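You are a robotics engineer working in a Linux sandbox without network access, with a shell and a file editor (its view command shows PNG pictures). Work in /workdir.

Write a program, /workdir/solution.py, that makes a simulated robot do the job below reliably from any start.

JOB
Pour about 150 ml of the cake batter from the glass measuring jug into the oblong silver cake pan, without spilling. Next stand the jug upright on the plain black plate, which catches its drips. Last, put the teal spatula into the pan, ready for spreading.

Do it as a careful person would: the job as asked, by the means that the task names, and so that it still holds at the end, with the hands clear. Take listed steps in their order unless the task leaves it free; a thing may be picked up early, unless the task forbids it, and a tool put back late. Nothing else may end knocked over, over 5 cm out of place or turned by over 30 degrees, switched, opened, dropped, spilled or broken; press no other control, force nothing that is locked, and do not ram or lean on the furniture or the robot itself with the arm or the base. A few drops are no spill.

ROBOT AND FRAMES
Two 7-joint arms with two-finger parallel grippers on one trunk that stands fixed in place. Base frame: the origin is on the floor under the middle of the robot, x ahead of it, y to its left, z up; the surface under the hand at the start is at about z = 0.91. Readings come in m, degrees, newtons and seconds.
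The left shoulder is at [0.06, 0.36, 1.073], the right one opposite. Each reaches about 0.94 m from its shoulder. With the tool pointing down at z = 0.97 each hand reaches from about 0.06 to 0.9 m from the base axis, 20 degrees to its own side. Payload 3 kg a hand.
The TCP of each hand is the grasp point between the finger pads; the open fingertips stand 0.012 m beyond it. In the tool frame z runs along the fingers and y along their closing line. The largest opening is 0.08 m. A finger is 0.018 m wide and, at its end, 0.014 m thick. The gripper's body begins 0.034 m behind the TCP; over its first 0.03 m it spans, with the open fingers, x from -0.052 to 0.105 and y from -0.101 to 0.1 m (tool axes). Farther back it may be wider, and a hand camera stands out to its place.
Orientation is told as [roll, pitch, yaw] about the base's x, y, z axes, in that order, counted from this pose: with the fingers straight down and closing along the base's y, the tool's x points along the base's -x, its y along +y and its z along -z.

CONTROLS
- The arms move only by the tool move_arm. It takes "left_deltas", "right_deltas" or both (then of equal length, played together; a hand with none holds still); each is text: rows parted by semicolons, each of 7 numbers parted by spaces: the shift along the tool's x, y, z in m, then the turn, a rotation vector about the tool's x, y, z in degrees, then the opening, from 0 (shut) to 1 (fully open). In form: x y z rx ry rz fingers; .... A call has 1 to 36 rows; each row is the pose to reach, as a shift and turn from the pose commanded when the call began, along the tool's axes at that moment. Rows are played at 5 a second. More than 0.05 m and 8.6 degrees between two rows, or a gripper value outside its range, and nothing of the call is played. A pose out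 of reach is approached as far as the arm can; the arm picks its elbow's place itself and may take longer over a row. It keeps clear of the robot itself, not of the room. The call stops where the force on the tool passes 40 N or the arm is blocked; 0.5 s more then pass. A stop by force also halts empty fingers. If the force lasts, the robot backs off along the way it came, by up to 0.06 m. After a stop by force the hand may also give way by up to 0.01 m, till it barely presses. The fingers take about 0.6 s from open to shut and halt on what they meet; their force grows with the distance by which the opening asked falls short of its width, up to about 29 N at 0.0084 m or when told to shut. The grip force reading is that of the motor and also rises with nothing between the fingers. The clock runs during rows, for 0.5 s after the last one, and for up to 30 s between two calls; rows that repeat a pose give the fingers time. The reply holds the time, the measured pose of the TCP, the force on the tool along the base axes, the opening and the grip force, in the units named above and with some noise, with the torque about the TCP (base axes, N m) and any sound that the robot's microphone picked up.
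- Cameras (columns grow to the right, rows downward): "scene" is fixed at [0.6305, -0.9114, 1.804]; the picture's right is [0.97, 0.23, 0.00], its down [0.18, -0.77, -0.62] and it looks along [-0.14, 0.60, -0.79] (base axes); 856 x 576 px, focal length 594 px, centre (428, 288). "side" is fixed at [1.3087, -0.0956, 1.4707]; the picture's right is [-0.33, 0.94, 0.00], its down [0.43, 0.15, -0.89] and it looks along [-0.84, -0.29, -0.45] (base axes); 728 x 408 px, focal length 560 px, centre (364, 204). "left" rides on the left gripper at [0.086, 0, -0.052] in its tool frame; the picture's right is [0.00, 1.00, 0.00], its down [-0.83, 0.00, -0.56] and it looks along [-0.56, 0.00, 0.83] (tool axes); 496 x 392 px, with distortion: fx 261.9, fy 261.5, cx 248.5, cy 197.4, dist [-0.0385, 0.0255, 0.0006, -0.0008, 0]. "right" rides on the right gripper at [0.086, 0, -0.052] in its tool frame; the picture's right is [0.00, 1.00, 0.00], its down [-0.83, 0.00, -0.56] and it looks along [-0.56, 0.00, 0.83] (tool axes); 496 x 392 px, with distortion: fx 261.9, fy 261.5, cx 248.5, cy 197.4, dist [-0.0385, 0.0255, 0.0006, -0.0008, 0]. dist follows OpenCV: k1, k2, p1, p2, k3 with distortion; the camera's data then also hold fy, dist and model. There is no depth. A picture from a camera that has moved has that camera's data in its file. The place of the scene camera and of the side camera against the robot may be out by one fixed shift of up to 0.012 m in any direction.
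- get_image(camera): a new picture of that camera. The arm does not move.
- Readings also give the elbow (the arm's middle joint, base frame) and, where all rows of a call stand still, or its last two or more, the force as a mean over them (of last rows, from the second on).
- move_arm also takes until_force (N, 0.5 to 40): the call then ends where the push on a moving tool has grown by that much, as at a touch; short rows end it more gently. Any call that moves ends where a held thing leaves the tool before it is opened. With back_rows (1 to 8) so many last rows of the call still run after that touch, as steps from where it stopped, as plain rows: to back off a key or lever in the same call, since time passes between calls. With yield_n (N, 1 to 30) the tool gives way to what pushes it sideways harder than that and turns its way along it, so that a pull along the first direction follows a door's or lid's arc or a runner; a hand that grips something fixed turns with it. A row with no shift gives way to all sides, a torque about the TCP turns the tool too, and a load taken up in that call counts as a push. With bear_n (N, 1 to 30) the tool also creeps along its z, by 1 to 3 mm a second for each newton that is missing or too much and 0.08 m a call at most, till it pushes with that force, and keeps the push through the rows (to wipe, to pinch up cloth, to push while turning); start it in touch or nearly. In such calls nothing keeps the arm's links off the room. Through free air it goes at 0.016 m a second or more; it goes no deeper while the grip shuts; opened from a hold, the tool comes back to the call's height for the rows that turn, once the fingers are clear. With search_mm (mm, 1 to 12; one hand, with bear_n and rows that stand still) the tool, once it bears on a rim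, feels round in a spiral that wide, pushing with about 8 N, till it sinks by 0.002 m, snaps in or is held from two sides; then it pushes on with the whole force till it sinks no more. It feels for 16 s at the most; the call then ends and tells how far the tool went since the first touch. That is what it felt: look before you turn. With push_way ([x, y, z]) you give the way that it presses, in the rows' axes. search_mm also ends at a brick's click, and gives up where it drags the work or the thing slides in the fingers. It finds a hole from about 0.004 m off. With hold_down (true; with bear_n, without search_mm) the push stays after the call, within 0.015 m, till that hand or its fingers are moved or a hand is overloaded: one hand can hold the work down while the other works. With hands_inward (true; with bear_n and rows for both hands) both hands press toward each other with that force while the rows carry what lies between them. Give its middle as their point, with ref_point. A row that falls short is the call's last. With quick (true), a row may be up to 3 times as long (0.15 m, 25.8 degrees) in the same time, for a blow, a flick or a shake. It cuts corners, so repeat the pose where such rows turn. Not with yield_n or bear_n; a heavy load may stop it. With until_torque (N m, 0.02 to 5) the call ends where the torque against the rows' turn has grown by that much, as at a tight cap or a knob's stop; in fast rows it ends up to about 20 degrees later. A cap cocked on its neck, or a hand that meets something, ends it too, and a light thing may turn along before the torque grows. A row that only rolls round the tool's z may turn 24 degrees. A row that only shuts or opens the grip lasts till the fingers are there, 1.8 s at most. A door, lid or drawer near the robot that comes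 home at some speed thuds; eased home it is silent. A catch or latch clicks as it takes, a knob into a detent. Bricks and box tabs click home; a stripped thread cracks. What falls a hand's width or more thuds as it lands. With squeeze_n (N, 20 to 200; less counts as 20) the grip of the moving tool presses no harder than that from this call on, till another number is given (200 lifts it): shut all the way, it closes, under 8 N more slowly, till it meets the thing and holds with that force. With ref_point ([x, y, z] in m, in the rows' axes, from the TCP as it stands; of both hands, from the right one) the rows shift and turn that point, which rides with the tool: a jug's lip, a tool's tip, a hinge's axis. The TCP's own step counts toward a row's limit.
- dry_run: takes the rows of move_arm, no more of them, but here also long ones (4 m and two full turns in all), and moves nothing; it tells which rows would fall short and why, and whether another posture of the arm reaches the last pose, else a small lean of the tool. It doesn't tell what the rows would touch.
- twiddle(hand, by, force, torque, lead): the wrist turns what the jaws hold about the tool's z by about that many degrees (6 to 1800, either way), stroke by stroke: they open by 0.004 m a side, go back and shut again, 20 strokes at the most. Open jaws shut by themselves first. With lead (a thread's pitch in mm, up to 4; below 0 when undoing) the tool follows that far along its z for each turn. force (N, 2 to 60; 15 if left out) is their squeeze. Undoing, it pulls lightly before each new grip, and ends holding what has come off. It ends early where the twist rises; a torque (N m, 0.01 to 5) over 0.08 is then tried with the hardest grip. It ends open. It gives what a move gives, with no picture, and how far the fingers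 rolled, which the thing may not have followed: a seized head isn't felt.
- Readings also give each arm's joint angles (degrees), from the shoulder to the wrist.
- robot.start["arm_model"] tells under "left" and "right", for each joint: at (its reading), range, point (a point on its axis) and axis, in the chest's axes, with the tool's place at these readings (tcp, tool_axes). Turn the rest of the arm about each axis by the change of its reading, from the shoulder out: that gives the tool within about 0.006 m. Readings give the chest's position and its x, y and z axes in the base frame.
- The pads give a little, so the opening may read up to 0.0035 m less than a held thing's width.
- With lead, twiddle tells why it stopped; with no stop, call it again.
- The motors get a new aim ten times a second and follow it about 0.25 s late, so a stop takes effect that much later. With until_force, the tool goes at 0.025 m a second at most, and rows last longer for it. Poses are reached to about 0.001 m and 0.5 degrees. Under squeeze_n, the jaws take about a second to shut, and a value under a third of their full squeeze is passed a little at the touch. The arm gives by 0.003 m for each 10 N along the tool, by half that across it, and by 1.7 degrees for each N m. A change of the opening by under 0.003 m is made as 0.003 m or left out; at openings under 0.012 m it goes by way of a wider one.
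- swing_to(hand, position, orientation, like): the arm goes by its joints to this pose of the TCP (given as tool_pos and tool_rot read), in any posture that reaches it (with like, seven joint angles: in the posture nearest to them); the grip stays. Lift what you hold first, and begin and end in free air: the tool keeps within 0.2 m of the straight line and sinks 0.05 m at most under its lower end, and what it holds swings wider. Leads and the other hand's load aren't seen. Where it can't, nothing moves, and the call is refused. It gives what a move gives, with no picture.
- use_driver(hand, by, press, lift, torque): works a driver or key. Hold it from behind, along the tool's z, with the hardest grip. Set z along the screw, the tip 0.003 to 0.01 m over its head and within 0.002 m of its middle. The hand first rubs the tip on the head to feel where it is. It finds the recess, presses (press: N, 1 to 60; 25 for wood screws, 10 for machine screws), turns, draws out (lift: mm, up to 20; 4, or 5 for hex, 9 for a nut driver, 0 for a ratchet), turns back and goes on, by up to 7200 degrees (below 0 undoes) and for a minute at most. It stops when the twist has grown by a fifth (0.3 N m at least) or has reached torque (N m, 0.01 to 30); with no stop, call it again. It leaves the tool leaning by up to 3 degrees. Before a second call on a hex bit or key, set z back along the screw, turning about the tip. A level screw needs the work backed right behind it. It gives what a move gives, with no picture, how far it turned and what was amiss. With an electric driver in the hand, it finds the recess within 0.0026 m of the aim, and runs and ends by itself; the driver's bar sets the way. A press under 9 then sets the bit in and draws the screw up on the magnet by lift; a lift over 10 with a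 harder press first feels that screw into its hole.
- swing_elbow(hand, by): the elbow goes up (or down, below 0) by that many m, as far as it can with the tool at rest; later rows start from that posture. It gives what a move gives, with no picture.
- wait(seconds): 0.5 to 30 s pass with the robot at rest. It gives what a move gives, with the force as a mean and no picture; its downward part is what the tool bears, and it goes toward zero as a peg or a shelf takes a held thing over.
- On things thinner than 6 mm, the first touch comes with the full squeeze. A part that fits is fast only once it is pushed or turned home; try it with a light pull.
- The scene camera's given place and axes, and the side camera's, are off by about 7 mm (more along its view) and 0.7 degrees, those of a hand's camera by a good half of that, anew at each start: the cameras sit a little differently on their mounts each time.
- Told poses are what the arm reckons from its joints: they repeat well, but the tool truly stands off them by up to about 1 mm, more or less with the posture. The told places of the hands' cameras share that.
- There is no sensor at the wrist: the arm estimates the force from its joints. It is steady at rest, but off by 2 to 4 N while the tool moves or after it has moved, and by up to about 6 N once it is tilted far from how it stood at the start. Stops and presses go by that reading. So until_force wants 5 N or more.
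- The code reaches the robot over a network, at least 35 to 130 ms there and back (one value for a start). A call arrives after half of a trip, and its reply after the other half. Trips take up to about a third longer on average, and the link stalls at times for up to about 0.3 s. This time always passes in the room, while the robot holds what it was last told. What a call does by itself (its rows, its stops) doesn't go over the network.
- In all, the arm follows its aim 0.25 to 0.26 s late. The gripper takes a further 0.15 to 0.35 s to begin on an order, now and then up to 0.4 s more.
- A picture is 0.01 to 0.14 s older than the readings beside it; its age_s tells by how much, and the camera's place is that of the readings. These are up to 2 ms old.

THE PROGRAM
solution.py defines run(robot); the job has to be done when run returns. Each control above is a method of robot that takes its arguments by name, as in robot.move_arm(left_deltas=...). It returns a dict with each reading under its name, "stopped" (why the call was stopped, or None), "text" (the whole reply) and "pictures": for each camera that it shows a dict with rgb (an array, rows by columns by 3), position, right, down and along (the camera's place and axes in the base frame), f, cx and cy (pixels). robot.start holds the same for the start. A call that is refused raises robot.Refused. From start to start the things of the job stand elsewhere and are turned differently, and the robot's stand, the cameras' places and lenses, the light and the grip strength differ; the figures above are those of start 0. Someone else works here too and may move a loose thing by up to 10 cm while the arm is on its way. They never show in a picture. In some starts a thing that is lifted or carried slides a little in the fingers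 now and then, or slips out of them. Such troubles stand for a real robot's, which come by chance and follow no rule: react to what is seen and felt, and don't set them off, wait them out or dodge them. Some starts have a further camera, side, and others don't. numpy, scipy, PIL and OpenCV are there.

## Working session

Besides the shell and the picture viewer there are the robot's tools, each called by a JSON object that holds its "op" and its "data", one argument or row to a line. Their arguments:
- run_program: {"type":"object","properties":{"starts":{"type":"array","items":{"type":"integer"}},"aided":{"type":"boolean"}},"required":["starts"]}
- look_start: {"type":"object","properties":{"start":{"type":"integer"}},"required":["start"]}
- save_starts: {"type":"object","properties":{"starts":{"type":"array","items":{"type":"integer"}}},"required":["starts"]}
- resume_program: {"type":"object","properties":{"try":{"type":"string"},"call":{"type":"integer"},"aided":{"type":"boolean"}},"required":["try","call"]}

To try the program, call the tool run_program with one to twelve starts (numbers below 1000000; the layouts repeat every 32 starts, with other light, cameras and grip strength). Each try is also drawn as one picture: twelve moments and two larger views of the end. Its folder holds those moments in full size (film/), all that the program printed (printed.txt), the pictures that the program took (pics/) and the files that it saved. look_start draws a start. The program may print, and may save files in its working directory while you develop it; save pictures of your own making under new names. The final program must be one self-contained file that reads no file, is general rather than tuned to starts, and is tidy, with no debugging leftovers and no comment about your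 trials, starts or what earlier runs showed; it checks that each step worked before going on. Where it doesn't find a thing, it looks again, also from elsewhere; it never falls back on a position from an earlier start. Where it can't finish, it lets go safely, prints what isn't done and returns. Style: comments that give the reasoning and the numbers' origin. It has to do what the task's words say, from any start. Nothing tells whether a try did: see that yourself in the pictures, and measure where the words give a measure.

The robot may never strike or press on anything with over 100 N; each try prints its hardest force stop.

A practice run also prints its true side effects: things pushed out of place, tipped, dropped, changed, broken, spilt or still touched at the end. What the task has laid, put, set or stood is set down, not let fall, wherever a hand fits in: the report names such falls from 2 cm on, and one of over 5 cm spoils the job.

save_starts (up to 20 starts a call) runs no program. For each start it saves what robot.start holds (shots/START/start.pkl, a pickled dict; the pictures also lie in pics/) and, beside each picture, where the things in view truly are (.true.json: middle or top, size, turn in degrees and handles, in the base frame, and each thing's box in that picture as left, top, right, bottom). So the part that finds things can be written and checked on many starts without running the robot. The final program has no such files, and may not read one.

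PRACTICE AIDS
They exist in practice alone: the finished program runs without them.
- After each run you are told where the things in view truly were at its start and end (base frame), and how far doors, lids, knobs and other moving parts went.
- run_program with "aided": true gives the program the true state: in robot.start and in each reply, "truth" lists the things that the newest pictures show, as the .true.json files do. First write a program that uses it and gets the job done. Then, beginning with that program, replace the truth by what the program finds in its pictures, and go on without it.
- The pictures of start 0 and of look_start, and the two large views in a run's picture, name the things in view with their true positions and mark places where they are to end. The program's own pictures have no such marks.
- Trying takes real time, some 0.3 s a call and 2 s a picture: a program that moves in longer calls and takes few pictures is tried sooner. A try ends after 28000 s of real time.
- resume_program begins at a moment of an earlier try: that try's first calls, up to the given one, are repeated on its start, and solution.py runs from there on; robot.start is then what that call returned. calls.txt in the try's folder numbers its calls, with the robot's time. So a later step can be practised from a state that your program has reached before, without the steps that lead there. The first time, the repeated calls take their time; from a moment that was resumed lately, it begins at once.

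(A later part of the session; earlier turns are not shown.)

```bash
cd /workdir && ls && cat build.sh && wc -l src/*.py && diff final_031.py final.py
```

```text
T.npy
__pycache__
base_exp.py
build.sh
cams3.pkl
dev.py
dev_drop.py
dev_grip.py
dev_level.py
dev_rec.py
dev_sp.py
dev_truth.py
e1.py
e10.py
e11.py
e2.py
e3.py
e4.py
e5.py
e6.py
e7.py
e8.py
e9.py
ed.py
ev.py
f1.py
f2.py
final.py
final_025.py
final_031.py
fix1.py
g1.py
g2.py
g3.py
g4.py
g5.py
h1.py
h2.py
lib_dev.py
m1.py
m2.py
m3.py
m4.py
m5.py
o1.txt
o2.txt
pics
q1.py
q10.py
q11.py
q12.py
q13.py
q14.py
q15.py
q16.py
q17.py
q18.py
q19.py
q2.py
q20.py
q3.py
q4.py
q5.py
q6.py
q7.py
q8.py
q9.py
runs
sets.pkl
shots
show.sh
slope_lib.py
sol.py
solution.py
src
src_old19
src_old23
src_old26
start0
t1.py
t10.py
t11.py
t12.py
t13.py
t14.py
t15.py
t2.py
t3.py
t4.py
t5.py
t6.py
t7.py
t8.py
t9.py
tidy1.py
tidy2.py
tidy3.py
v1.py
v2.py
v3.py
viz.py
#!/bin/bash
# sol.py: sources as they are; dev.py: with recorder; final.py: without logging lines
cd /workdir; python3 - <<'PY'
import glob,re
s='\n\n\n'.join(open(f).read().strip('\n') for f in sorted(glob.glob('src/[a-z]_*.py')))+'\n'
open('sol.py','w').write(s)
open('dev.py','w').write(s+open('dev_rec.py').read())
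open('final.py','w').write(''.join(l for l in s.splitlines(True) if not re.match(r'\s*(log\(|log_grip\(|DBG\.)',l)))
PY
   83 src/a_head.py
  230 src/b_view.py
  229 src/c_jug.py
  198 src/d_things.py
  121 src/e_arm.py
  484 src/f_job.py
 1345 total
590,591c590,595
<     # Of two fits that are about as good, the one nearer the known height wins.
<     pan, _, seen, fits = max(rims, key=lambda rim: rim[3] - 5 * abs(rim[0].p[2] - PAN_RIM_Z))
---
> 
>     def merit(rim):
>         # Of two fits that are about as good, the one nearer the known height and the last place wins.
>         return rim[3] - 5 * (abs(rim[0].p[2] - PAN_RIM_Z) + sum(min(apart(rim[0], pan), 0.02) for pan in last))
> 
>     pan, _, seen, fits = max(rims, key=merit)
860c864
< LEFT_YAWS = (-35, -50, -25, -35)                # from there it sees the pan past the right hand
---
> LEFT_YAWS = (-35, -50, -25, -35, -50)           # from there it sees the pan past the right hand
893a898,902
> def same_place(a, b):
>     """Whether two poses agree as well as the left camera can tell from 0.4 m; it isn't calibrated."""
>     return apart(a, b) < 0.015 and angle_between(a, b) < 4
> 
> 
908a918
>         self.pan_seen = None                            # the pan in the left camera's last view of it
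927c937,938
<         """The pan as the left camera sees it, if it still stands where it was.  Else its new place is noted."""
---
>         """The pan as the left camera sees it, if it still stands where it was.  One view may take the
>         floor's edge for the rim, so a new place is noted only when two views in a row agree on it."""
929,931c940,942
<         pan = find_pan(view, self.pan)
<         # This camera isn't calibrated; from 0.4 m its error on the mount stays under 15 mm and 4 degrees.
<         if pan is None or (apart(pan, self.pan) < 0.015 and angle_between(pan, self.pan) < 4):
---
>         pan, before = find_pan(view, self.pan), self.pan_seen
>         self.pan_seen = pan
>         if pan is None or same_place(pan, self.pan):
933,934c944,946
<         self.pan = level_pose(*pan.p[:2], PAN_RIM_Z, pan.yaw)
<         self.left.move(LEFT_REST)
---
>         if before is not None and same_place(pan, before):
>             self.pan = level_pose(*pan.p[:2], PAN_RIM_Z, pan.yaw)
>             self.left.move(LEFT_REST)
979,981c991,993
<     def set_down(self, goal, too_high=np.inf, beyond=0.02):
<         """Lower what is held till it rests, or till it is that far beyond the goal, and let it go."""
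<         if self.right.touch_down(goal @ self.grip, 0.004, beyond) > too_high:
---
>     def set_down(self, goal, too_high=np.inf):
>         """Lower what is held till it rests, and let it go, unless it has met something that far above the goal."""
>         if self.right.touch_down(goal @ self.grip, 0.004) > too_high:
1099c1111
<                 self.let_run(pan, 64 + 4 * rounds)
---
>                 self.let_run(pan, 64 + 3 * rounds)
1263,1264c1275
<         # It is let go on the batter's surface, so that the fingers don't dip into the batter with it.
<         self.set_down(goal.shifted(PUDDLE_DEPTH * UP), too_high=0.012, beyond=0)
---
>         self.set_down(goal, too_high=0.02)
```

```bash
cd /workdir && cat src/f_job.py
```

```text
# ---------------------------------------------------------------- the job

SHOULDER = np.array([0.06, -0.36, 1.073])       # the right one, from the task
LEFT_REST = tool_pose((0.40, 0.22, 1.30))       # out of the right arm's way
LEFT_YAWS = (-35, -50, -25, -35, -50)           # from there it sees the pan past the right hand
# Spots to look over the counter from 0.5 m, and the hand's yaw for each.  Together they cover its reach.
OVERVIEWS = [((0.64, -0.33), 0), ((0.88, -0.44), 0), ((0.70, -0.20), -25), ((0.55, -0.42), 0), ((0.60, -0.05), 20)]
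# The outline of the gripper's body, in tool axes: a bar along the closing line, and the camera.
HAND = np.array([(x, y, 0) for x in (-0.04, 0.04) for y in np.linspace(-0.1, 0.1, 9)] + [(0.105, 0, 0)])

# The jug is wider than the fingers open, and it swings in a grip on its handle.  So its wall is pinched,
# as near the handle as the fingers fit, where it stays on top while the jug is tipped.
PINCH_BEARING = 34.0
SLIDE_LIMIT = 0.010                 # a third of the wall that is between the fingers
MOVED = 0.007                       # more than two close views of a thing that stands still differ by
WIDTHS = {'jug': (0.002, 0.012), 'spatula': (0.007, 0.032)}     # about the 4 mm wall and the 14 mm handle
CARRY_Z = PAN_RIM_Z + 0.045         # of the jug's foot; it clears the rim even if it slides to the fingertips
POUR_SPOT = np.array([-0.055, 0.0, PUDDLE_Z])   # in the pan's frame; the puddle stays 20 mm off the walls
POUR_HEADING = -110.0               # of the spout: toward the robot's right, where the wrist can tip farthest
READY_TILT = 35.0                   # nothing runs yet; a half-full jug begins to pour at about 50 degrees

BALANCE_X = 0.025                   # on the spatula; gripped elsewhere, it swings down in the fingers
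SPATULA_CARRY_Z = 1.046             # it clears the pan's rim even if it slides 10 mm and tips 15 degrees
SPATULA_SLANT = 23.0                # at this angle it lies flat on the pan's floor of 0.304 by 0.202 m


def pouring(spot, tilt):
    """The jug's pose with its lip over the spot and its lowest point 25 mm above the pan's rim."""
    R = turn('z', POUR_HEADING) @ turn('y', tilt)
    foot = R @ ((JUG_OUTER, 0, 0) - JUG_LIP)
    return Pose(np.r_[spot[:2], PAN_RIM_Z + 0.025 - min(foot[2], 0)] - R @ JUG_LIP, R)


def strains_wrist(tool):
    """Whether the pose takes the right wrist to within 15 degrees of the end of its turn."""
    return abs(tool_yaw(tool) - MID_YAW) > 150


def same_place(a, b):
    """Whether two poses agree as well as the left camera can tell from 0.4 m; it isn't calibrated."""
    return apart(a, b) < 0.015 and angle_between(a, b) < 4


def hand_fits(tool, pan):
    """Whether the hand comes down to this pose 5 mm clear of the pan's rim and the foot of its wall."""
    rim, outward = PAN_RIM.outline(200)
    x, y, z = (tool.inverse() @ pan)(np.r_[rim, rim - 0.017 * outward - PAN_DEPTH * UP]).T
    # Bar, camera and fingers as boxes in tool axes, each with the margin added.
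    bar, camera = (abs(x) < 0.045) & (abs(y) < 0.105), (abs(x - 0.07) < 0.04) & (abs(y) < 0.03)
    fingers = (abs(x) < 0.018) & (abs(y) < 0.04)
    return not np.any(((bar | camera) & (z < -0.029)) | (fingers & (z < 0.022)))


class Job:
    def __init__(self, robot):
        self.robot, self.right, self.left = robot, Arm(robot, 'right'), Arm(robot, 'left')
        self.overviews = list(OVERVIEWS)
        self.pan = self.plate = self.jug = None         # where they were last seen or left
        self.pan_seen = None                            # the pan in the left camera's last view of it
        self.depth = 0.04                               # of the batter in the jug; a first guess
        self.puddle, self.radius = POUR_SPOT, 0.0       # of the batter in the pan, in the pan's frame
        self.load = self.grip = self.home = None        # what is held, the tool's pose on it, where it stood
        self.pinch = None                               # how the jug sits in the fingers
        self.blocked_bearing = None                     # the side of the handle where a pinch has failed
        self.fallen = None                              # what has slipped out of the fingers
        self.spot, self.tilt = None, 0.0                # where the jug's lip is kept over, and its tilt

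    def search(self, name, find):
        """Look over the counter from one place after another, till the thing shows."""
        self.right.opening = 0.0
        for spot, yaw in self.overviews:
            found = find(self.right.look(np.r_[spot, COUNTER_Z], 0.5, yaw))
            if found is not None:
                return found
        raise Trouble(f'the {name} is nowhere to be seen')

    def confirm_pan(self, view):
        """The pan as the left camera sees it, if it still stands where it was.  One view may take the
        floor's edge for the rim, so a new place is noted only when two views in a row agree on it."""
        view.hide(self.right.pose(np.r_[HAND - (0, 0, 0.034), HAND - (0, 0, 0.12)]))
        pan, before = find_pan(view, self.pan), self.pan_seen
        log('left', self.left.pose.p, off('pan', pan), DBG[-1], in_hand(self))
        self.pan_seen = pan
        if pan is None or same_place(pan, self.pan):
            return pan
        if before is not None and same_place(pan, before):
            self.pan = level_pose(*pan.p[:2], PAN_RIM_Z, pan.yaw)
            self.left.move(LEFT_REST)
        return None

    # ---- holding things

    @property
    def held(self):
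        return self.right.pose @ self.grip.inverse()

    def close_on(self, name):
        """Shut the fingers, and check by their opening that they have met the thing."""
        self.right.set_fingers(0.0)
        log('closed on', name, self.right.width, self.right.pose.p)
        if not WIDTHS[name][0] < self.right.width < WIDTHS[name][1]:
            raise Trouble(f'the fingers did not close on the {name}')

    def feel_hold(self):
        if self.right.width < WIDTHS[self.load][0]:
            self.fallen, self.load = self.load, None
            raise Trouble(f'the {self.fallen} has slipped out of the fingers')

    def carry(self, goal, speed=0.14, rate=36.0, slide_limit=np.inf):
        """Take what is held to the goal, in legs of about 3 s with a check of the hold after each."""
        for _ in range(8):
            path = self.right.path(goal @ self.grip, speed, rate, self.grip.inverse().p)
            leg = path if len(path) < 22 else path[:15]
            stopped = self.right.play(leg)
            self.feel_hold()
            if self.load == 'jug' and self.held.tilt < 12:
                bearing, slide, twist = self.pinch.follow(self.right.picture(), self.depth)
                self.grip = jug_grip(bearing, slide, twist)
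                log_grip(self, (bearing, slide, twist))
                if slide > slide_limit:
                    raise Trouble('the jug has slid too far in the fingers')
            if self.right.is_at(path[-1]):
                return
            # The robot also stops when the held thing merely slides; that is no reason to give up.
            if not self.right.is_at(leg[-1]) and 'held' not in str(stopped):
                break
        raise Trouble(f'the {self.load} did not get there ({stopped or "out of reach"})')

    def let_go(self, opening):
        """Open the fingers and draw them straight out."""
        self.right.set_fingers(opening)
        self.load = None
        self.right.play(self.right.path(self.right.pose @ Pose((0, 0, -0.06)), speed=0.08))

    def set_down(self, goal, too_high=np.inf):
        """Lower what is held till it rests, and let it go, unless it has met something that far above the goal."""
        if self.right.touch_down(goal @ self.grip, 0.004) > too_high:
            raise Trouble(f'something is under the {self.load}')
        if self.load == 'jug':
            self.jug = level_pose(*self.held.p[:2], goal.p[2], self.held.yaw)
        log('set down', self.load, (1000 * (self.held.p - goal.p)).round(1), round(self.held.tilt, 1), self.right.reply['right_wrist_force'])
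        self.let_go(0.04 if self.load == 'jug' else 0.03)

    # ---- taking the jug

    def measure_jug(self):
        """Find the jug from afar, then measure it in four close views, which also calibrate the camera."""
        batter = self.search('jug', lambda view: find_batter(view, self.pan, self.depth))
        self.right.opening = OPEN
        views = [self.right.look(batter.p + 0.02 * UP, 0.28, yaw, pitch)
                 for yaw, pitch in ((45, 0), (0, 25), (-20, -15), (-75, -5))]
        mount, misfit = calibrate_mount(views, batter.p)
        # The specks are found to a fraction of the plan's 1 mm cell, so a larger misfit means false matches.
        if misfit < 0.001:
            self.right.mount = mount
        for view in views:
            view.correct(self.right.mount)
        ground = PLATE_WELL_Z if apart(batter, self.plate) < 0.06 else COUNTER_Z
        jug, depth, match = find_jug(views, (*batter.p[:2], ground), self.depth)
        log('jug', off('jug', jug), 'match %.2f V %.0f misfit %.2f' % (match, volume(depth), misfit * 1000), (1000 * mount).round(1))
        if match < PRINT_SHOWS:
            raise Trouble('the jug is not where it seemed to be')
        self.jug, self.depth = jug, depth
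        return jug

    def take_jug(self):
        """Pinch the jug's wall beside the handle and lift it, with a look before and after the fingers shut."""
        jug = self.measure_jug()

        def drawback(bearing):
            # Toward the pan nothing stands as high as the hand.  The wrist's range and an earlier touch weigh more.
            tool = jug @ jug_grip(bearing)
            spread = np.linalg.norm((tool(HAND) - self.pan.p)[:, :2], axis=1).max()
            return spread + 2 * strains_wrist(tool) + (bearing == self.blocked_bearing)

        bearing = min(-PINCH_BEARING, PINCH_BEARING, key=drawback)
        tool = jug @ jug_grip(bearing)
        above = tool @ Pose((0, 0, -0.07))
        self.right.opening = 0.04
        self.right.move(above.shifted(0.04 * UP))
        self.right.move(above)
        seen, match = refit_jug([self.right.picture()], jug, self.depth)
        log('pre-grasp', bearing, round(tool_yaw(tool)), off('jug', seen), 'match %.2f' % match)
        if match < PRINT_SHOWS or apart(seen, jug) > MOVED:
            raise Trouble('the jug was moved')
        if self.right.play(self.right.path(tool, speed=0.025), until_force=10) or not self.right.is_at(tool):
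            self.blocked_bearing = bearing
            raise Trouble('the way to the jug is not free')
        self.close_on('jug')
        self.pinch = Pinch(self.right.picture(), bearing, self.depth)
        log('pinch', self.pinch.error.round(4), 'match %.2f' % self.pinch.match)
        # This close the fingers hide much of the print, so it matches less well than from afar.
        if self.pinch.match < 0.2 or abs(self.pinch.error[0]) > 7:
            self.blocked_bearing = bearing
            raise Trouble('the jug does not sit in the fingers as it should')
        self.load, self.grip, self.home = 'jug', jug_grip(bearing), jug
        self.carry(jug.shifted(0.015 * UP), speed=0.03, slide_limit=SLIDE_LIMIT)
        self.carry(level_pose(*jug.p[:2], CARRY_Z, jug.yaw), speed=0.08, slide_limit=SLIDE_LIMIT)

    # ---- pouring

    def over_pan(self):
        """The upright jug's pose before and after the pour: its spout is over the pan, where drips belong."""
        return level_pose(*(self.pan.p[:2] + (-0.1, -0.03)), CARRY_Z, POUR_HEADING)

    def tip(self, tilt, rate):
        """Tip the jug about its lip."""
        tilts = np.linspace(self.tilt, tilt, int(abs(tilt - self.tilt) / rate / ROW_TIME) + 2)[1:]
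        stopped = self.right.play([pouring(self.spot, t) @ self.grip for t in tilts])
        self.tilt = self.held.tilt if stopped else tilt
        self.feel_hold()

    def see_puddle(self, view, pan):
        """Bring the puddle's measure up to date.  Gives whether it shows."""
        middle, radius, share = measure_puddle(view, pan(self.puddle), self.radius)
        log('  puddle t %.1f tilt %.1f V %.1f share %.2f' % (self.right.reply['time'], self.tilt, puddle_ml(radius), share), (1000 * pan.inverse()(middle)[:2]).round(), in_hand(self))
        # The stream hides part of the edge, but less than 40 %; a disc under 8 mm may be a mere glint.
        shows = share > 0.6 and radius > 0.008
        if shows:
            self.puddle, self.radius = pan.inverse()(middle), radius
        return shows

    def let_run(self, pan, blind_tilt):
        """Tip on till the wanted amount is as good as in the pan, or the puddle can't be followed.
        If no puddle has shown by blind_tilt, the jug is tipped back, to be watched from another side."""
        self.tip(45, 10)        # just short of where it begins to run
        times, amounts, unseen = [], [], 0
        while self.tilt < 110 and len(times) < 100:
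            unseen = 0 if self.see_puddle(self.left.picture(), pan) else unseen + 1
            times, amounts = times + [self.right.reply['time']], amounts + [puddle_ml(self.radius)]
            flow = (amounts[-1] - amounts[-3:][0]) / max(times[-1] - times[-3:][0], 0.5)
            # About a second's flow and 2.5 ml still arrive while the jug is tipped back.
            if amounts[-1] + flow + 2.5 > WANTED_ML or (unseen > 1 and (self.radius or self.tilt > blind_tilt)):
                break
            # The flow (ml/s) is eased off toward the end.  0.4 degrees a step make up for the sinking level.
            wanted = np.clip((WANTED_ML - amounts[-1]) / 5, 2.5, 10)
            self.tip(self.tilt + np.clip(0.4 + 0.3 * (wanted - flow), -2, 2), 12)
        self.tip(READY_TILT, 30)
        self.robot.wait(seconds=1)

    def pour(self):
        """The right hand tips the jug while the left hand's camera measures the puddle that grows in the pan."""
        self.left.move(LEFT_REST)
        self.pan = self.search('pan', find_pan)
        self.plate = self.search('plate', find_plate)
        log('pan', off('pan', self.pan), 'plate', off('plate', self.plate))
        self.take_jug()
        total = volume(self.depth) + puddle_ml(self.radius)
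        self.carry(self.over_pan(), slide_limit=SLIDE_LIMIT)
        for rounds, yaw in enumerate(LEFT_YAWS):
            self.spot = self.pan(self.puddle)
            self.carry(pouring(self.spot, READY_TILT), rate=25)
            self.tilt = READY_TILT
            view = self.left.look(self.spot, 0.40, yaw, -6)
            pan = self.confirm_pan(view)
            if pan is None:
                continue
            self.see_puddle(view, pan)
            if puddle_ml(self.radius) < ENOUGH_ML:
                # By 64 degrees a jug that holds 200 ml has begun to pour; later rounds allow for less.
                self.let_run(pan, 64 + 3 * rounds)
            shows = self.see_puddle(self.left.picture(), pan)
            self.depth = batter_depth(total - puddle_ml(self.radius))
            if shows and puddle_ml(self.radius) > ENOUGH_ML:
                print(f'Poured {puddle_ml(self.radius):.0f} ml.')
                self.left.move(LEFT_REST)
                self.right_jug()
                return
        raise Trouble(f'only {puddle_ml(self.radius):.0f} ml show in the pan')

    def right_jug(self):
        """Bring the jug upright again."""
        self.carry(self.over_pan())
        self.tilt = 0.0

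    # ---- standing the jug on the plate

    def by_plate(self, offset):
        """The jug's pose at an offset (away from the shoulder, sideways, up) from the plate's middle.  The
        plate can lie at the very end of the arm's reach, so the jug is held from the shoulder's side."""
        frame = level_pose(*self.plate.p[:2], PLATE_WELL_Z, heading(self.plate.p - SHOULDER))
        return frame @ level_pose(*offset, 180 - heading(self.grip.p))

    def plate_behind(self, view, jug, needed=PLATE_SURE):
        """The plate, looked for round a jug that may hide part of it."""
        view.hide(batter_body(jug, self.depth))
        return find_plate(view, (jug.p, 0.3), needed)

    def aim_at_plate(self):
        """Look at the plate past the jug, then bring the jug close over it.  Gives where it is to stand."""
        for height in (CARRY_Z - PLATE_WELL_Z, 0.2):
            self.carry(self.by_plate((-0.08, -0.015, height)))
            plate = self.plate_behind(self.right.picture(), self.held)
            log('  plate', off('plate', plate))
            if plate is not None:
                break
        else:
            raise Trouble('the plate is not where it was')
        self.plate = plate
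        # Out of reach, the jug may stand 18 mm short and still on the flat of the plate, and go in leaning.
        for short, lean in ((0, 0), (0.006, 0), (0.012, 0), (0.012, 1.5), (0.014, 3), (0.016, 5), (0.018, 8)):
            goal = self.by_plate((-short, 0, JUG_OUTER * np.sin(np.radians(lean))))
            sideways = turn('z', heading(plate.p - SHOULDER))[:, 1]
            goal = Pose(goal.p, Rotation.from_rotvec(-lean * sideways, degrees=True).as_matrix() @ goal.R)
            if self.right.reaches(goal.shifted(0.04 * UP) @ self.grip):
                break
        log('short', short, lean)
        self.carry(goal.shifted(0.03 * UP))
        return goal

    def jug_is_on_plate(self):
        self.right.opening = OPEN
        for yaw, pitch in ((0, 20), (-30, -10), (25, 0)):
            view = self.right.look(self.jug.p + 0.04 * UP, 0.3, yaw, pitch)
            jug, match = refit_jug([view], self.jug, self.depth)
            log('standing jug', off('jug', jug), 'match %.2f' % match)
            plate = self.plate_behind(view, jug, PLATE_LIKELY)
            # Within 30 mm of the middle the jug's foot is on the plate's flat.
            if match > PRINT_SHOWS and plate is not None and apart(jug, plate) < 0.03:
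                return True
        return False

    def stand_jug(self):
        """Set the jug down on the plate.  If it had to be put down before, it is taken up again."""
        if self.load is None:
            self.plate = self.search('plate', lambda view: self.plate_behind(view, self.jug))
            self.take_jug()
        goal = self.aim_at_plate()
        # From here the jug hides most of the plate, but enough shows to tell whether it has been moved.
        plate = self.plate_behind(self.right.picture(), self.held, PLATE_LIKELY)
        if plate is None or apart(plate, self.plate) > 0.02:
            goal = self.aim_at_plate()
        self.set_down(goal, too_high=0.008)
        self.right.move(self.right.pose.shifted((-0.05, 0, 0.05)))
        if not self.jug_is_on_plate():
            raise Trouble('the jug does not stand on the plate')

    # ---- the spatula

    def measure_spatula(self):
        """Its pose, and the tool's axes on it.  After a fall it may lean on the pan, so it is seen from two sides."""
        rough = self.search('spatula', find_spatula)
        # The camera goes on the blade's side, unless the wrist can't turn so.
        axes = min(turn('z', 180) @ TOOL_DOWN, TOOL_DOWN, key=lambda R: strains_wrist(rough @ Pose(R=R)))
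        self.right.opening = 0.03
        views = [self.right.look(rough((BALANCE_X, side, 0)), 0.28, tool_yaw(rough @ Pose(R=axes)), 28)
                 for side in (-0.06, 0.06)]
        fits = [find_spatula(view, rough.p[2]) for view in views]
        spatula = place_spatula(views, fits) if all(fits) else None
        log('spatula', off('spatula', rough), [off('spatula', fit) for fit in fits], off('spatula', spatula), np.round(DBG[-1], 2))
        if spatula is None or not -0.01 < spatula(SPATULA_ENDS)[:, 2].min() - COUNTER_Z < 0.09:
            raise Trouble('the spatula is not where it seemed to be')
        # Within the two views' error of the counter, it lies flat on it.
        if spatula.p[2] < COUNTER_Z + 0.015:
            spatula = level_pose(*spatula.p[:2], COUNTER_Z + SPATULA_Z, spatula.yaw)
        return spatula, axes

    def grip_spatula(self):
        """Close the fingers on the handle, as near its balance point as the pan leaves room for the hand."""
        spatula, axes = self.measure_spatula()
        # A lean of 7 degrees lifts one end of the hand over the rim, should the spatula lie off-centre in the pan.
        choices = product(np.arange(-16, 4) / 100, (0, -7, 7))
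        for miss, lean in sorted(choices, key=lambda choice: abs(choice[0]) + abs(choice[1]) / 500):
            # At this height the fingertips, 12 mm beyond the TCP, stand on what it lies on.
            grip = Pose((BALANCE_X + miss, 0, 0.012 - SPATULA_Z), axes)
            tool = spatula @ grip @ Pose(R=turn('x', lean))
            if hand_fits(tool, self.pan):
                break
        else:
            raise Trouble('there is no room for the hand beside the pan')
        self.right.move(tool @ Pose((0, 0, -0.1)))
        self.right.move(tool @ Pose((0, 0, -0.05)))
        seen = refit_spatula(self.right.picture(), spatula)
        log('  pre-grasp', grip.p, lean, off('spatula', seen), np.round(DBG[-1], 2))
        # From the handle's side the fingers hide the blade, and the check is left to their closing.
        if axes[0, 0] > 0 and (seen is None or apart(seen, spatula) > MOVED):
            raise Trouble('the spatula was moved')
        self.right.move(tool @ Pose((0, 0, -0.015)), speed=0.06)
        self.right.touch_down(tool, 0.002, beyond=0.006)
        self.close_on('spatula')
        self.load, self.grip = 'spatula', grip
        self.home = self.held

    def take_spatula(self):
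        """Get a grip within 15 mm of the balance point, where the spatula stays level in the fingers."""
        self.grip_spatula()
        miss = self.grip.p[0] - BALANCE_X
        if abs(miss) > 0.015 and self.home.p[2] < COUNTER_Z + 0.02:
            # Draw it clear of the pan along its length, and take it anew.
            clear = self.home @ Pose((miss + 0.015 * np.sign(miss), 0, 0))
            self.carry(clear.shifted(0.003 * UP), speed=0.04)
            self.set_down(clear)
            self.right.move(self.right.pose.shifted(0.08 * UP))
            self.grip_spatula()

    def in_pan(self):
        """The spatula's pose on the pan's floor: its blade in the batter, the hand midway between the long walls."""
        def drawback(pose):
            return abs(tool_yaw(pose @ self.grip) - self.right.yaw) + 360 * strains_wrist(pose @ self.grip)

        poses = [level_pose(0, 0, SPATULA_Z + 0.002 - PAN_DEPTH, 180 + side * SPATULA_SLANT) for side in (-1, 1)]
        return min((self.pan @ pose.shifted((0.003, -pose(self.grip.p)[1], 0)) for pose in poses), key=drawback)

    def spatula_is_in_pan(self, yaw):
        """Look at the pan, note where it stands, and tell whether both ends of the spatula are inside its rim."""
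        self.right.opening = OPEN
        view = self.right.look(self.pan.p, 0.4, yaw)
        pan = find_pan(view, self.pan) or self.search('pan', find_pan)
        self.pan = level_pose(*pan.p[:2], PAN_RIM_Z, pan.yaw)
        log('pan', off('pan', pan), 'right camera V %.1f' % puddle_ml(measure_puddle(view, pan(self.puddle), self.radius)[1]))
        spatula = find_spatula(view)
        log('in pan?', off('spatula', spatula))
        return spatula is not None and PAN_RIM.distance((pan.inverse() @ spatula)(SPATULA_ENDS)).max() < 0

    def lay_spatula(self):
        """Lay the spatula flat in the pan.  If it has fallen in, it is taken up once more and laid properly."""
        fallen, self.fallen = self.fallen, None
        if self.spatula_is_in_pan(0) and fallen != 'spatula':
            return
        self.take_spatula()
        # The blade fills the right camera's picture, so the left one makes sure of the pan.
        for yaw in LEFT_YAWS:
            self.left.aim(self.pan.p, 0.46, yaw - 15, -6)
            goal = self.in_pan()
            for over in (self.held, goal):
                self.carry(level_pose(*over.p[:2], SPATULA_CARRY_Z, over.yaw), speed=0.16, rate=40)
            if self.confirm_pan(self.left.picture()):
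                break
        else:
            raise Trouble('the pan is not where it was')
        self.carry(goal.shifted(0.025 * UP), speed=0.1)
        self.set_down(goal, too_high=0.02)
        self.left.move(LEFT_REST)
        self.right.move(self.right.pose.shifted(0.08 * UP))
        if not (self.spatula_is_in_pan(0) or self.spatula_is_in_pan(-25)):
            raise Trouble('the spatula does not lie in the pan')

    # ---- when something goes wrong

    def put_back(self):
        """Take what is held back to where it stood."""
        if self.tilt:
            self.right_jug()
        height = self.held.p[2] if apart(self.held, self.home) < 0.02 else max(self.held.p[2], CARRY_Z)
        self.carry(level_pose(*self.held.p[:2], height, self.held.yaw), speed=0.08)
        self.carry(level_pose(*self.home.p[:2], height, self.home.yaw))
        self.carry(self.home.shifted(0.015 * UP), speed=0.08)
        self.set_down(self.home)

    def recover(self):
        """Leave the right hand empty, open and well above everything."""
        self.left.play(self.left.path(LEFT_REST))
        if self.load is None and self.right.pose.p[2] < 1.1:
            self.let_go(0.04)
        elif self.load is not None:
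            try:
                self.put_back()
            except (Trouble, self.robot.Refused):
                if self.load is not None:
                    self.set_down(level_pose(*self.held.p[:2], COUNTER_Z, self.held.yaw))
        self.tilt = 0.0
        self.right.play(self.right.path(self.right.pose.shifted(np.clip(1.2 - self.right.pose.p[2], 0, 0.15) * UP)))
        self.overviews.append(self.overviews.pop(0))

    def attempt(self, step):
        """Give the step six tries, each with a fresh look from another place."""
        for _ in range(6):
            try:
                step()
                return True
            except (Trouble, self.robot.Refused, ValueError) as trouble:    # the last: a fit has broken down
                log('TROUBLE', self.right.reply['time'], trouble)
                print(f'Trouble: {trouble}.')
                self.recover()
        return False


def run(robot):
    job = Job(robot)
    steps = [('pouring the batter', job.pour), ('standing the jug on the plate', job.stand_jug),
             ('putting the spatula into the pan', job.lay_spatula)]
    while steps and job.attempt(steps[0][1]):
        steps.pop(0)
    print(f'Not done: {"; ".join(name for name, _ in steps)}.' if steps else 'All done.')
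```

```bash
cd /workdir && cat src/a_head.py src/b_view.py
```

```text
"""Pour 150 ml of batter into the cake pan, stand the jug on the black plate, lay the spatula in the pan.

The right hand does the work, and its camera the measuring.  Lengths are in m, angles in degrees
and volumes in ml.  The things' shapes were measured in pictures; their places are always looked up.
"""
from itertools import product

import cv2
import numpy as np
from scipy.optimize import least_squares
from scipy.spatial.transform import Rotation

WANTED_ML = 150.0
ENOUGH_ML = 138.0                           # a second pour adds about 10 ml at the least
COUNTER_Z = 0.91                            # from the task
UP = np.array([0.0, 0.0, 1.0])
TOOL_DOWN = np.diag([-1.0, 1.0, -1.0])      # the tool's axes at orientation [0, 0, 0]
CAMERA_AT = np.array([0.086, 0.0, -0.052])  # the hand camera's place and line of sight, in tool axes
CAMERA_ALONG = np.array([-0.562, 0.0, 0.827])


class Trouble(Exception):
    """A step can't be finished."""


# ---------------------------------------------------------------- geometry

def turn(axis, degrees):
    return Rotation.from_euler(axis, degrees, degrees=True).as_matrix()


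def heading(vector):
    return np.degrees(np.arctan2(vector[1], vector[0]))


def wrap(angle, middle=0.0):
    return (angle - middle + 180) % 360 - 180 + middle


class Pose:
    """A place p and axes R.  Poses chain with @ and carry points when called."""

    def __init__(self, p=(0, 0, 0), R=np.eye(3)):
        self.p, self.R = np.array(p, float), np.array(R, float)

    def __matmul__(self, other):
        return Pose(self(other.p), self.R @ other.R)

    def __call__(self, points):
        return np.asarray(points, float) @ self.R.T + self.p

    def inverse(self):
        return Pose(-self.R.T @ self.p, self.R.T)

    def shifted(self, by):
        return Pose(self.p + by, self.R)

    def nudged(self, step):
        """Shifted by step[:3] and turned by the rotation vector step[3:] (radians), in its own axes."""
        return self @ Pose(step[:3], Rotation.from_rotvec(step[3:6]).as_matrix())

    @property
    def yaw(self):
        return heading(self.R[:, 0])

    @property
    def tilt(self):
        return np.degrees(np.arccos(min(1.0, self.R[2, 2])))


def level_pose(x, y, z, yaw):
    return Pose((x, y, z), turn('z', yaw))


def angle_between(a, b):
    return np.degrees(Rotation.from_matrix(a.R.T @ b.R).magnitude())


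def apart(a, b):
    """The distance of two poses, seen from above."""
    return np.linalg.norm((a.p - b.p)[:2])


# ---------------------------------------------------------------- pictures

def blur(image, sigma):
    return cv2.GaussianBlur(image, (0, 0), sigma)


class View:
    """One picture with its camera.  A hand camera's view also knows the tool's pose and the opening."""

    def __init__(self, picture, opening=None, mount=np.zeros(6)):
        self.rgb = picture['rgb'].astype(np.float32)
        self.grey = self.rgb.mean(axis=2)
        # Red parts batter, steel and granite best from the black plate; its logarithm takes out the exposure.
        self.light = np.log(blur(self.rgb[..., 0], 0.7) + 15)
        self.edges = blur(np.tanh(np.hypot(*np.gradient(self.light)) / 0.08), 0.8)
        self.focal = np.array([picture['f'], picture.get('fy', picture['f'])])
        self.centre = np.array([picture['cx'], picture['cy']])
        self.dist = np.array(picture.get('dist', np.zeros(5)), float)
        u, _, vt = np.linalg.svd(np.array([picture[k] for k in ('right', 'down', 'along')], float).T)
        self.told = Pose(picture['position'], u @ vt)
        self.correct(mount)
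        self.clear = np.ones_like(self.grey)
        if opening is not None:
            axes = np.array([[0, 1, 0], np.cross(CAMERA_ALONG, [0, 1, 0]), CAMERA_ALONG]).T
            self.tool = self.told @ Pose(CAMERA_AT, axes).inverse()
            self.mask_fingers(opening)

    def correct(self, mount):
        """Take the camera's offset on its mount into account."""
        self.pose = self.told.nudged(mount)

    def mask_fingers(self, opening):
        """Pad and shank as boxes (x, y from the pad's face, z), 3 mm larger than they are."""
        for side in (-1, 1):
            for half, outer, top, tip in ((0.012, 0.018, -0.010, 0.016), (0.014, 0.031, -0.040, -0.004)):
                corners = [(x, side * (opening / 2 + y), z)
                           for x in (-half, half) for y in (-0.004, outer) for z in (top, tip)]
                self.hide(self.tool(corners))

    def hide(self, corners):
        """Leave out of the picture what the body with these corners covers."""
        cv2.fillConvexPoly(self.clear, cv2.convexHull(self.project(corners).astype(np.int32)), 0)

    def project(self, points):
        """The pixels of points in the room, by OpenCV's lens model."""
        q = (points - self.pose.p) @ self.pose.R
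        depth = np.maximum(q[..., 2], 0.01)
        x, y = np.clip(q[..., 0] / depth, -2, 2), np.clip(q[..., 1] / depth, -2, 2)
        k1, k2, p1, p2, k3 = self.dist
        r2 = x * x + y * y
        radial = 1 + r2 * (k1 + r2 * (k2 + r2 * k3))
        bent = np.stack([x * radial + 2 * p1 * x * y + p2 * (r2 + 2 * x * x),
                         y * radial + 2 * p2 * x * y + p1 * (r2 + 2 * y * y)], axis=-1)
        return bent * self.focal + self.centre

    def on_plane(self, pixels, z):
        """Where the pixels' rays meet the level plane at height z."""
        flat = ((pixels - self.centre) / self.focal).reshape(-1, 1, 2)
        flat = cv2.undistortPoints(flat, np.eye(3), self.dist).reshape(-1, 2)
        rays = np.c_[flat, np.ones(len(flat))] @ self.pose.R.T
        return self.pose.p + rays * ((z - self.pose.p[2]) / rays[:, 2:])

    def sample(self, image, points):
        """The image's values at a two-dimensional array of points in the room; 0 outside the picture."""
        pixels = self.project(points).astype(np.float32)
        return cv2.remap(image, pixels[..., 0], pixels[..., 1], cv2.INTER_LINEAR)

    def sees(self, points):
        return self.sample(self.clear, points) > 0.99


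def plan_grid(middle, half, z, step):
    """Points of a level square.  Sampling a view there gives a plan: rows along x, columns along y."""
    ticks = np.arange(-half, half, step)
    x, y = np.meshgrid(middle[0] + ticks, middle[1] + ticks, indexing='ij')
    return np.stack([x, y, np.full_like(x, z)], axis=-1)


def calibrate_mount(views, middle):
    """The hand camera's offset on its mount, and the median misfit.

    The camera sits several mm off its told place, too much for a finger that goes into a jug.  The
    offset is the one with which the granite's specks fall on the same spots in all views.
    """
    grid = plan_grid(middle, 0.2, COUNTER_Z, 0.001)
    sift, found = cv2.SIFT_create(1200), []
    for view in views:
        plan = np.clip(view.sample(view.grey, grid) * 1.5, 0, 255).astype(np.uint8)
        seen = cv2.erode(view.sees(grid).astype(np.uint8), np.ones((9, 9), np.uint8))
        keys, words = sift.detectAndCompute(plan, seen)
        if len(keys) > 20:
            spots = grid[0, 0] + 0.001 * np.array([(key.pt[1], key.pt[0], 0) for key in keys])
            found.append((view, spots, words, view.project(spots)))
    pairs = []
    for i, (a, spots_a, words_a, pixels_a) in enumerate(found):
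        # Lowe's ratio test; and no mounting error moves a speck by 25 mm.
        for b, spots_b, words_b, pixels_b in found[:i]:
            same = np.array([(m.queryIdx, m.trainIdx) for m, n in cv2.BFMatcher().knnMatch(words_a, words_b, k=2)
                             if m.distance < 0.7 * n.distance
                             and np.linalg.norm(spots_a[m.queryIdx] - spots_b[m.trainIdx]) < 0.025])
            if len(same) > 10:
                pairs.append((a, pixels_a[same[:, 0]], b, pixels_b[same[:, 1]]))
    if len(pairs) < 3:
        return None, np.inf

    def misfit(mount):
        for view in views:
            view.correct(mount)
        gaps = [(a.on_plane(pa, COUNTER_Z) - b.on_plane(pb, COUNTER_Z))[:, :2].ravel() for a, pa, b, pb in pairs]
        return np.concatenate(gaps + [0.1 * mount])

    fit = least_squares(misfit, np.zeros(6), loss='cauchy', f_scale=0.0005, x_scale=0.001)
    return fit.x, np.median(np.abs(misfit(fit.x)))


def peak(values):
    """Index of each row's largest value, between samples by a parabola, and that value."""
    rows, k = np.arange(len(values)), np.clip(values.argmax(axis=1), 1, values.shape[1] - 2)
    before, top, after = values[rows, k - 1], values[rows, k], values[rows, k + 1]
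    return k + np.clip((after - before) / np.maximum(2 * (2 * top - before - after), 1e-9), -1, 1), top


class Shape:
    """A rectangle with round corners, or a circle, about the origin."""

    def __init__(self, half_x, half_y, corner):
        self.core, self.corner = np.array([half_x, half_y]) - corner, corner

    def distance(self, points):
        """From the outline; below 0 inside it."""
        q = np.abs(points[..., :2]) - self.core
        return np.linalg.norm(np.maximum(q, 0), axis=-1) + np.minimum(q.max(axis=-1), 0) - self.corner

    def outline(self, count):
        """Evenly spaced points on the outline, and their outward normals."""
        bearing = np.radians(np.arange(0.5, 361))
        normals = np.c_[np.cos(bearing), np.sin(bearing), 0 * bearing]
        points = self.corner * normals + np.sign(normals) * np.r_[self.core, 0]
        length = np.r_[0, np.cumsum(np.linalg.norm(np.diff(points, axis=0), axis=1))]
        wanted = np.arange(count) * length[-1] / count
        return [np.array([np.interp(wanted, length, c) for c in part.T]).T for part in (points, normals)]


def circle(radius):
    return Shape(radius, radius, radius)


class Plan:
    """A view redrawn from straight above, true to scale for things at height z."""

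    def __init__(self, view, middle, half, z, step):
        self.view, self.step = view, step
        self.grid = plan_grid(middle, half, z, step)
        self.seen = view.sees(self.grid).astype(np.float32)

    def mean(self, image, shape, inner, outer, yaw=0.0):
        """For the shape set down on each cell: the image's mean over the band from inner to outer beside
        its outline, and the share of that band that is in sight."""
        cells = int((np.linalg.norm(shape.core) + shape.corner + max(outer, 0)) / self.step) + 1
        points = plan_grid((0.5 * self.step,) * 2, (cells + 0.5) * self.step, 0, self.step)
        distance = shape.distance(points @ turn('z', yaw))
        band = np.clip(np.minimum(distance - inner, outer - distance) / self.step + 0.5, 0, 1).astype(np.float32)
        total, share = (cv2.filter2D(layer, -1, band / band.sum(), borderType=cv2.BORDER_CONSTANT)
                        for layer in (self.view.sample(image, self.grid) * self.seen, self.seen))
        return total / np.maximum(share, 0.05), share

    def peaks(self, score, count=1, spacing=0.06):
        """The highest separate peaks of a score for each cell: their values and places."""
        score, found = score.copy(), []
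        for _ in range(count):
            best = np.unravel_index(score.argmax(), score.shape)
            found.append((float(score[best]), self.grid[best]))
            score[np.linalg.norm(self.grid - self.grid[best], axis=-1) < spacing] = -np.inf
        return found


def falling(profiles):
    """Where the picture gets darker on the way out."""
    return -np.gradient(profiles, axis=1)


def step_up(profiles):
    """Where the picture first gets brighter on the way out."""
    return np.gradient(np.maximum.accumulate(profiles, axis=1), axis=1)


def ridge(profiles):
    """Where a bright line crosses; the samples are half a pixel apart."""
    return profiles - np.maximum(np.roll(profiles, 4, axis=1), np.roll(profiles, -4, axis=1))


def fit_outline(view, image, shape, pose, response, spread, reaches=(6, 3)):
    """Lay a level shape onto the strongest responses within so many pixels of its outline.

    spread tells how far x, y, z, yaw (radians) and the shape's size may be off; 0 holds one fixed.  Gives
    the pose, the growth in size, the share of the outline in sight and the share of that which fits.
    """
    spread, x = np.array(spread, float), np.zeros(5)
    points, normals = shape.outline(120)

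    def placed(x):
        step = x * spread
        return pose.shifted(step[:3]) @ Pose(R=turn('z', np.degrees(step[3]))), step[4]

    for reach in reaches:
        here, growth = placed(x)
        edge, out = here(points + growth * normals), normals @ here.R.T
        along = np.cross(UP, out)
        # On a slanted view a step along the normal moves across the outline by this many pixels a metre.
        u, v = [(view.project(edge + 0.001 * way) - view.project(edge)) / 0.001 for way in (out, along)]
        scale = np.abs(u[:, 0] * v[:, 1] - u[:, 1] * v[:, 0]) / (np.linalg.norm(v, axis=1) + 1e-6)
        # The shapes are true to about 1.5 mm, so close views are read no finer than that.
        scale = np.clip(scale, 1e-6, 1 / 0.0015)
        offsets = np.arange(-reach - 2, reach + 2.1, 0.5) / scale[:, None]
        probes = edge[:, None] + offsets[..., None] * out[:, None]
        seen = view.sees(probes).all(axis=1)
        if seen.sum() < 20:
            return pose, 0.0, 0.0, 0.0
        profiles = sum(view.sample(image, probes + side * (along / scale[:, None])[:, None]) for side in (-1, 0, 1))
        k, strength = peak(response(profiles / 3)[seen, 4:-4])
        pixels = view.project(edge[seen] + ((0.5 * k - reach) / scale[seen])[:, None] * out[seen])

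        def misfit(x):
            here, growth = placed(x)
            gaps = (shape.distance(here.inverse()(view.on_plane(pixels, here.p[2]))) - growth) * scale[seen]
            return np.r_[gaps * (strength > 0), 0.3 * x]

        for softness in (reach / 3, 0.5):
            x = least_squares(misfit, x, loss='cauchy', f_scale=softness, max_nfev=15).x
    return (*placed(x), seen.mean(), np.mean((np.abs(misfit(x)[:-5]) < 1) & (strength > 0.01)))
```

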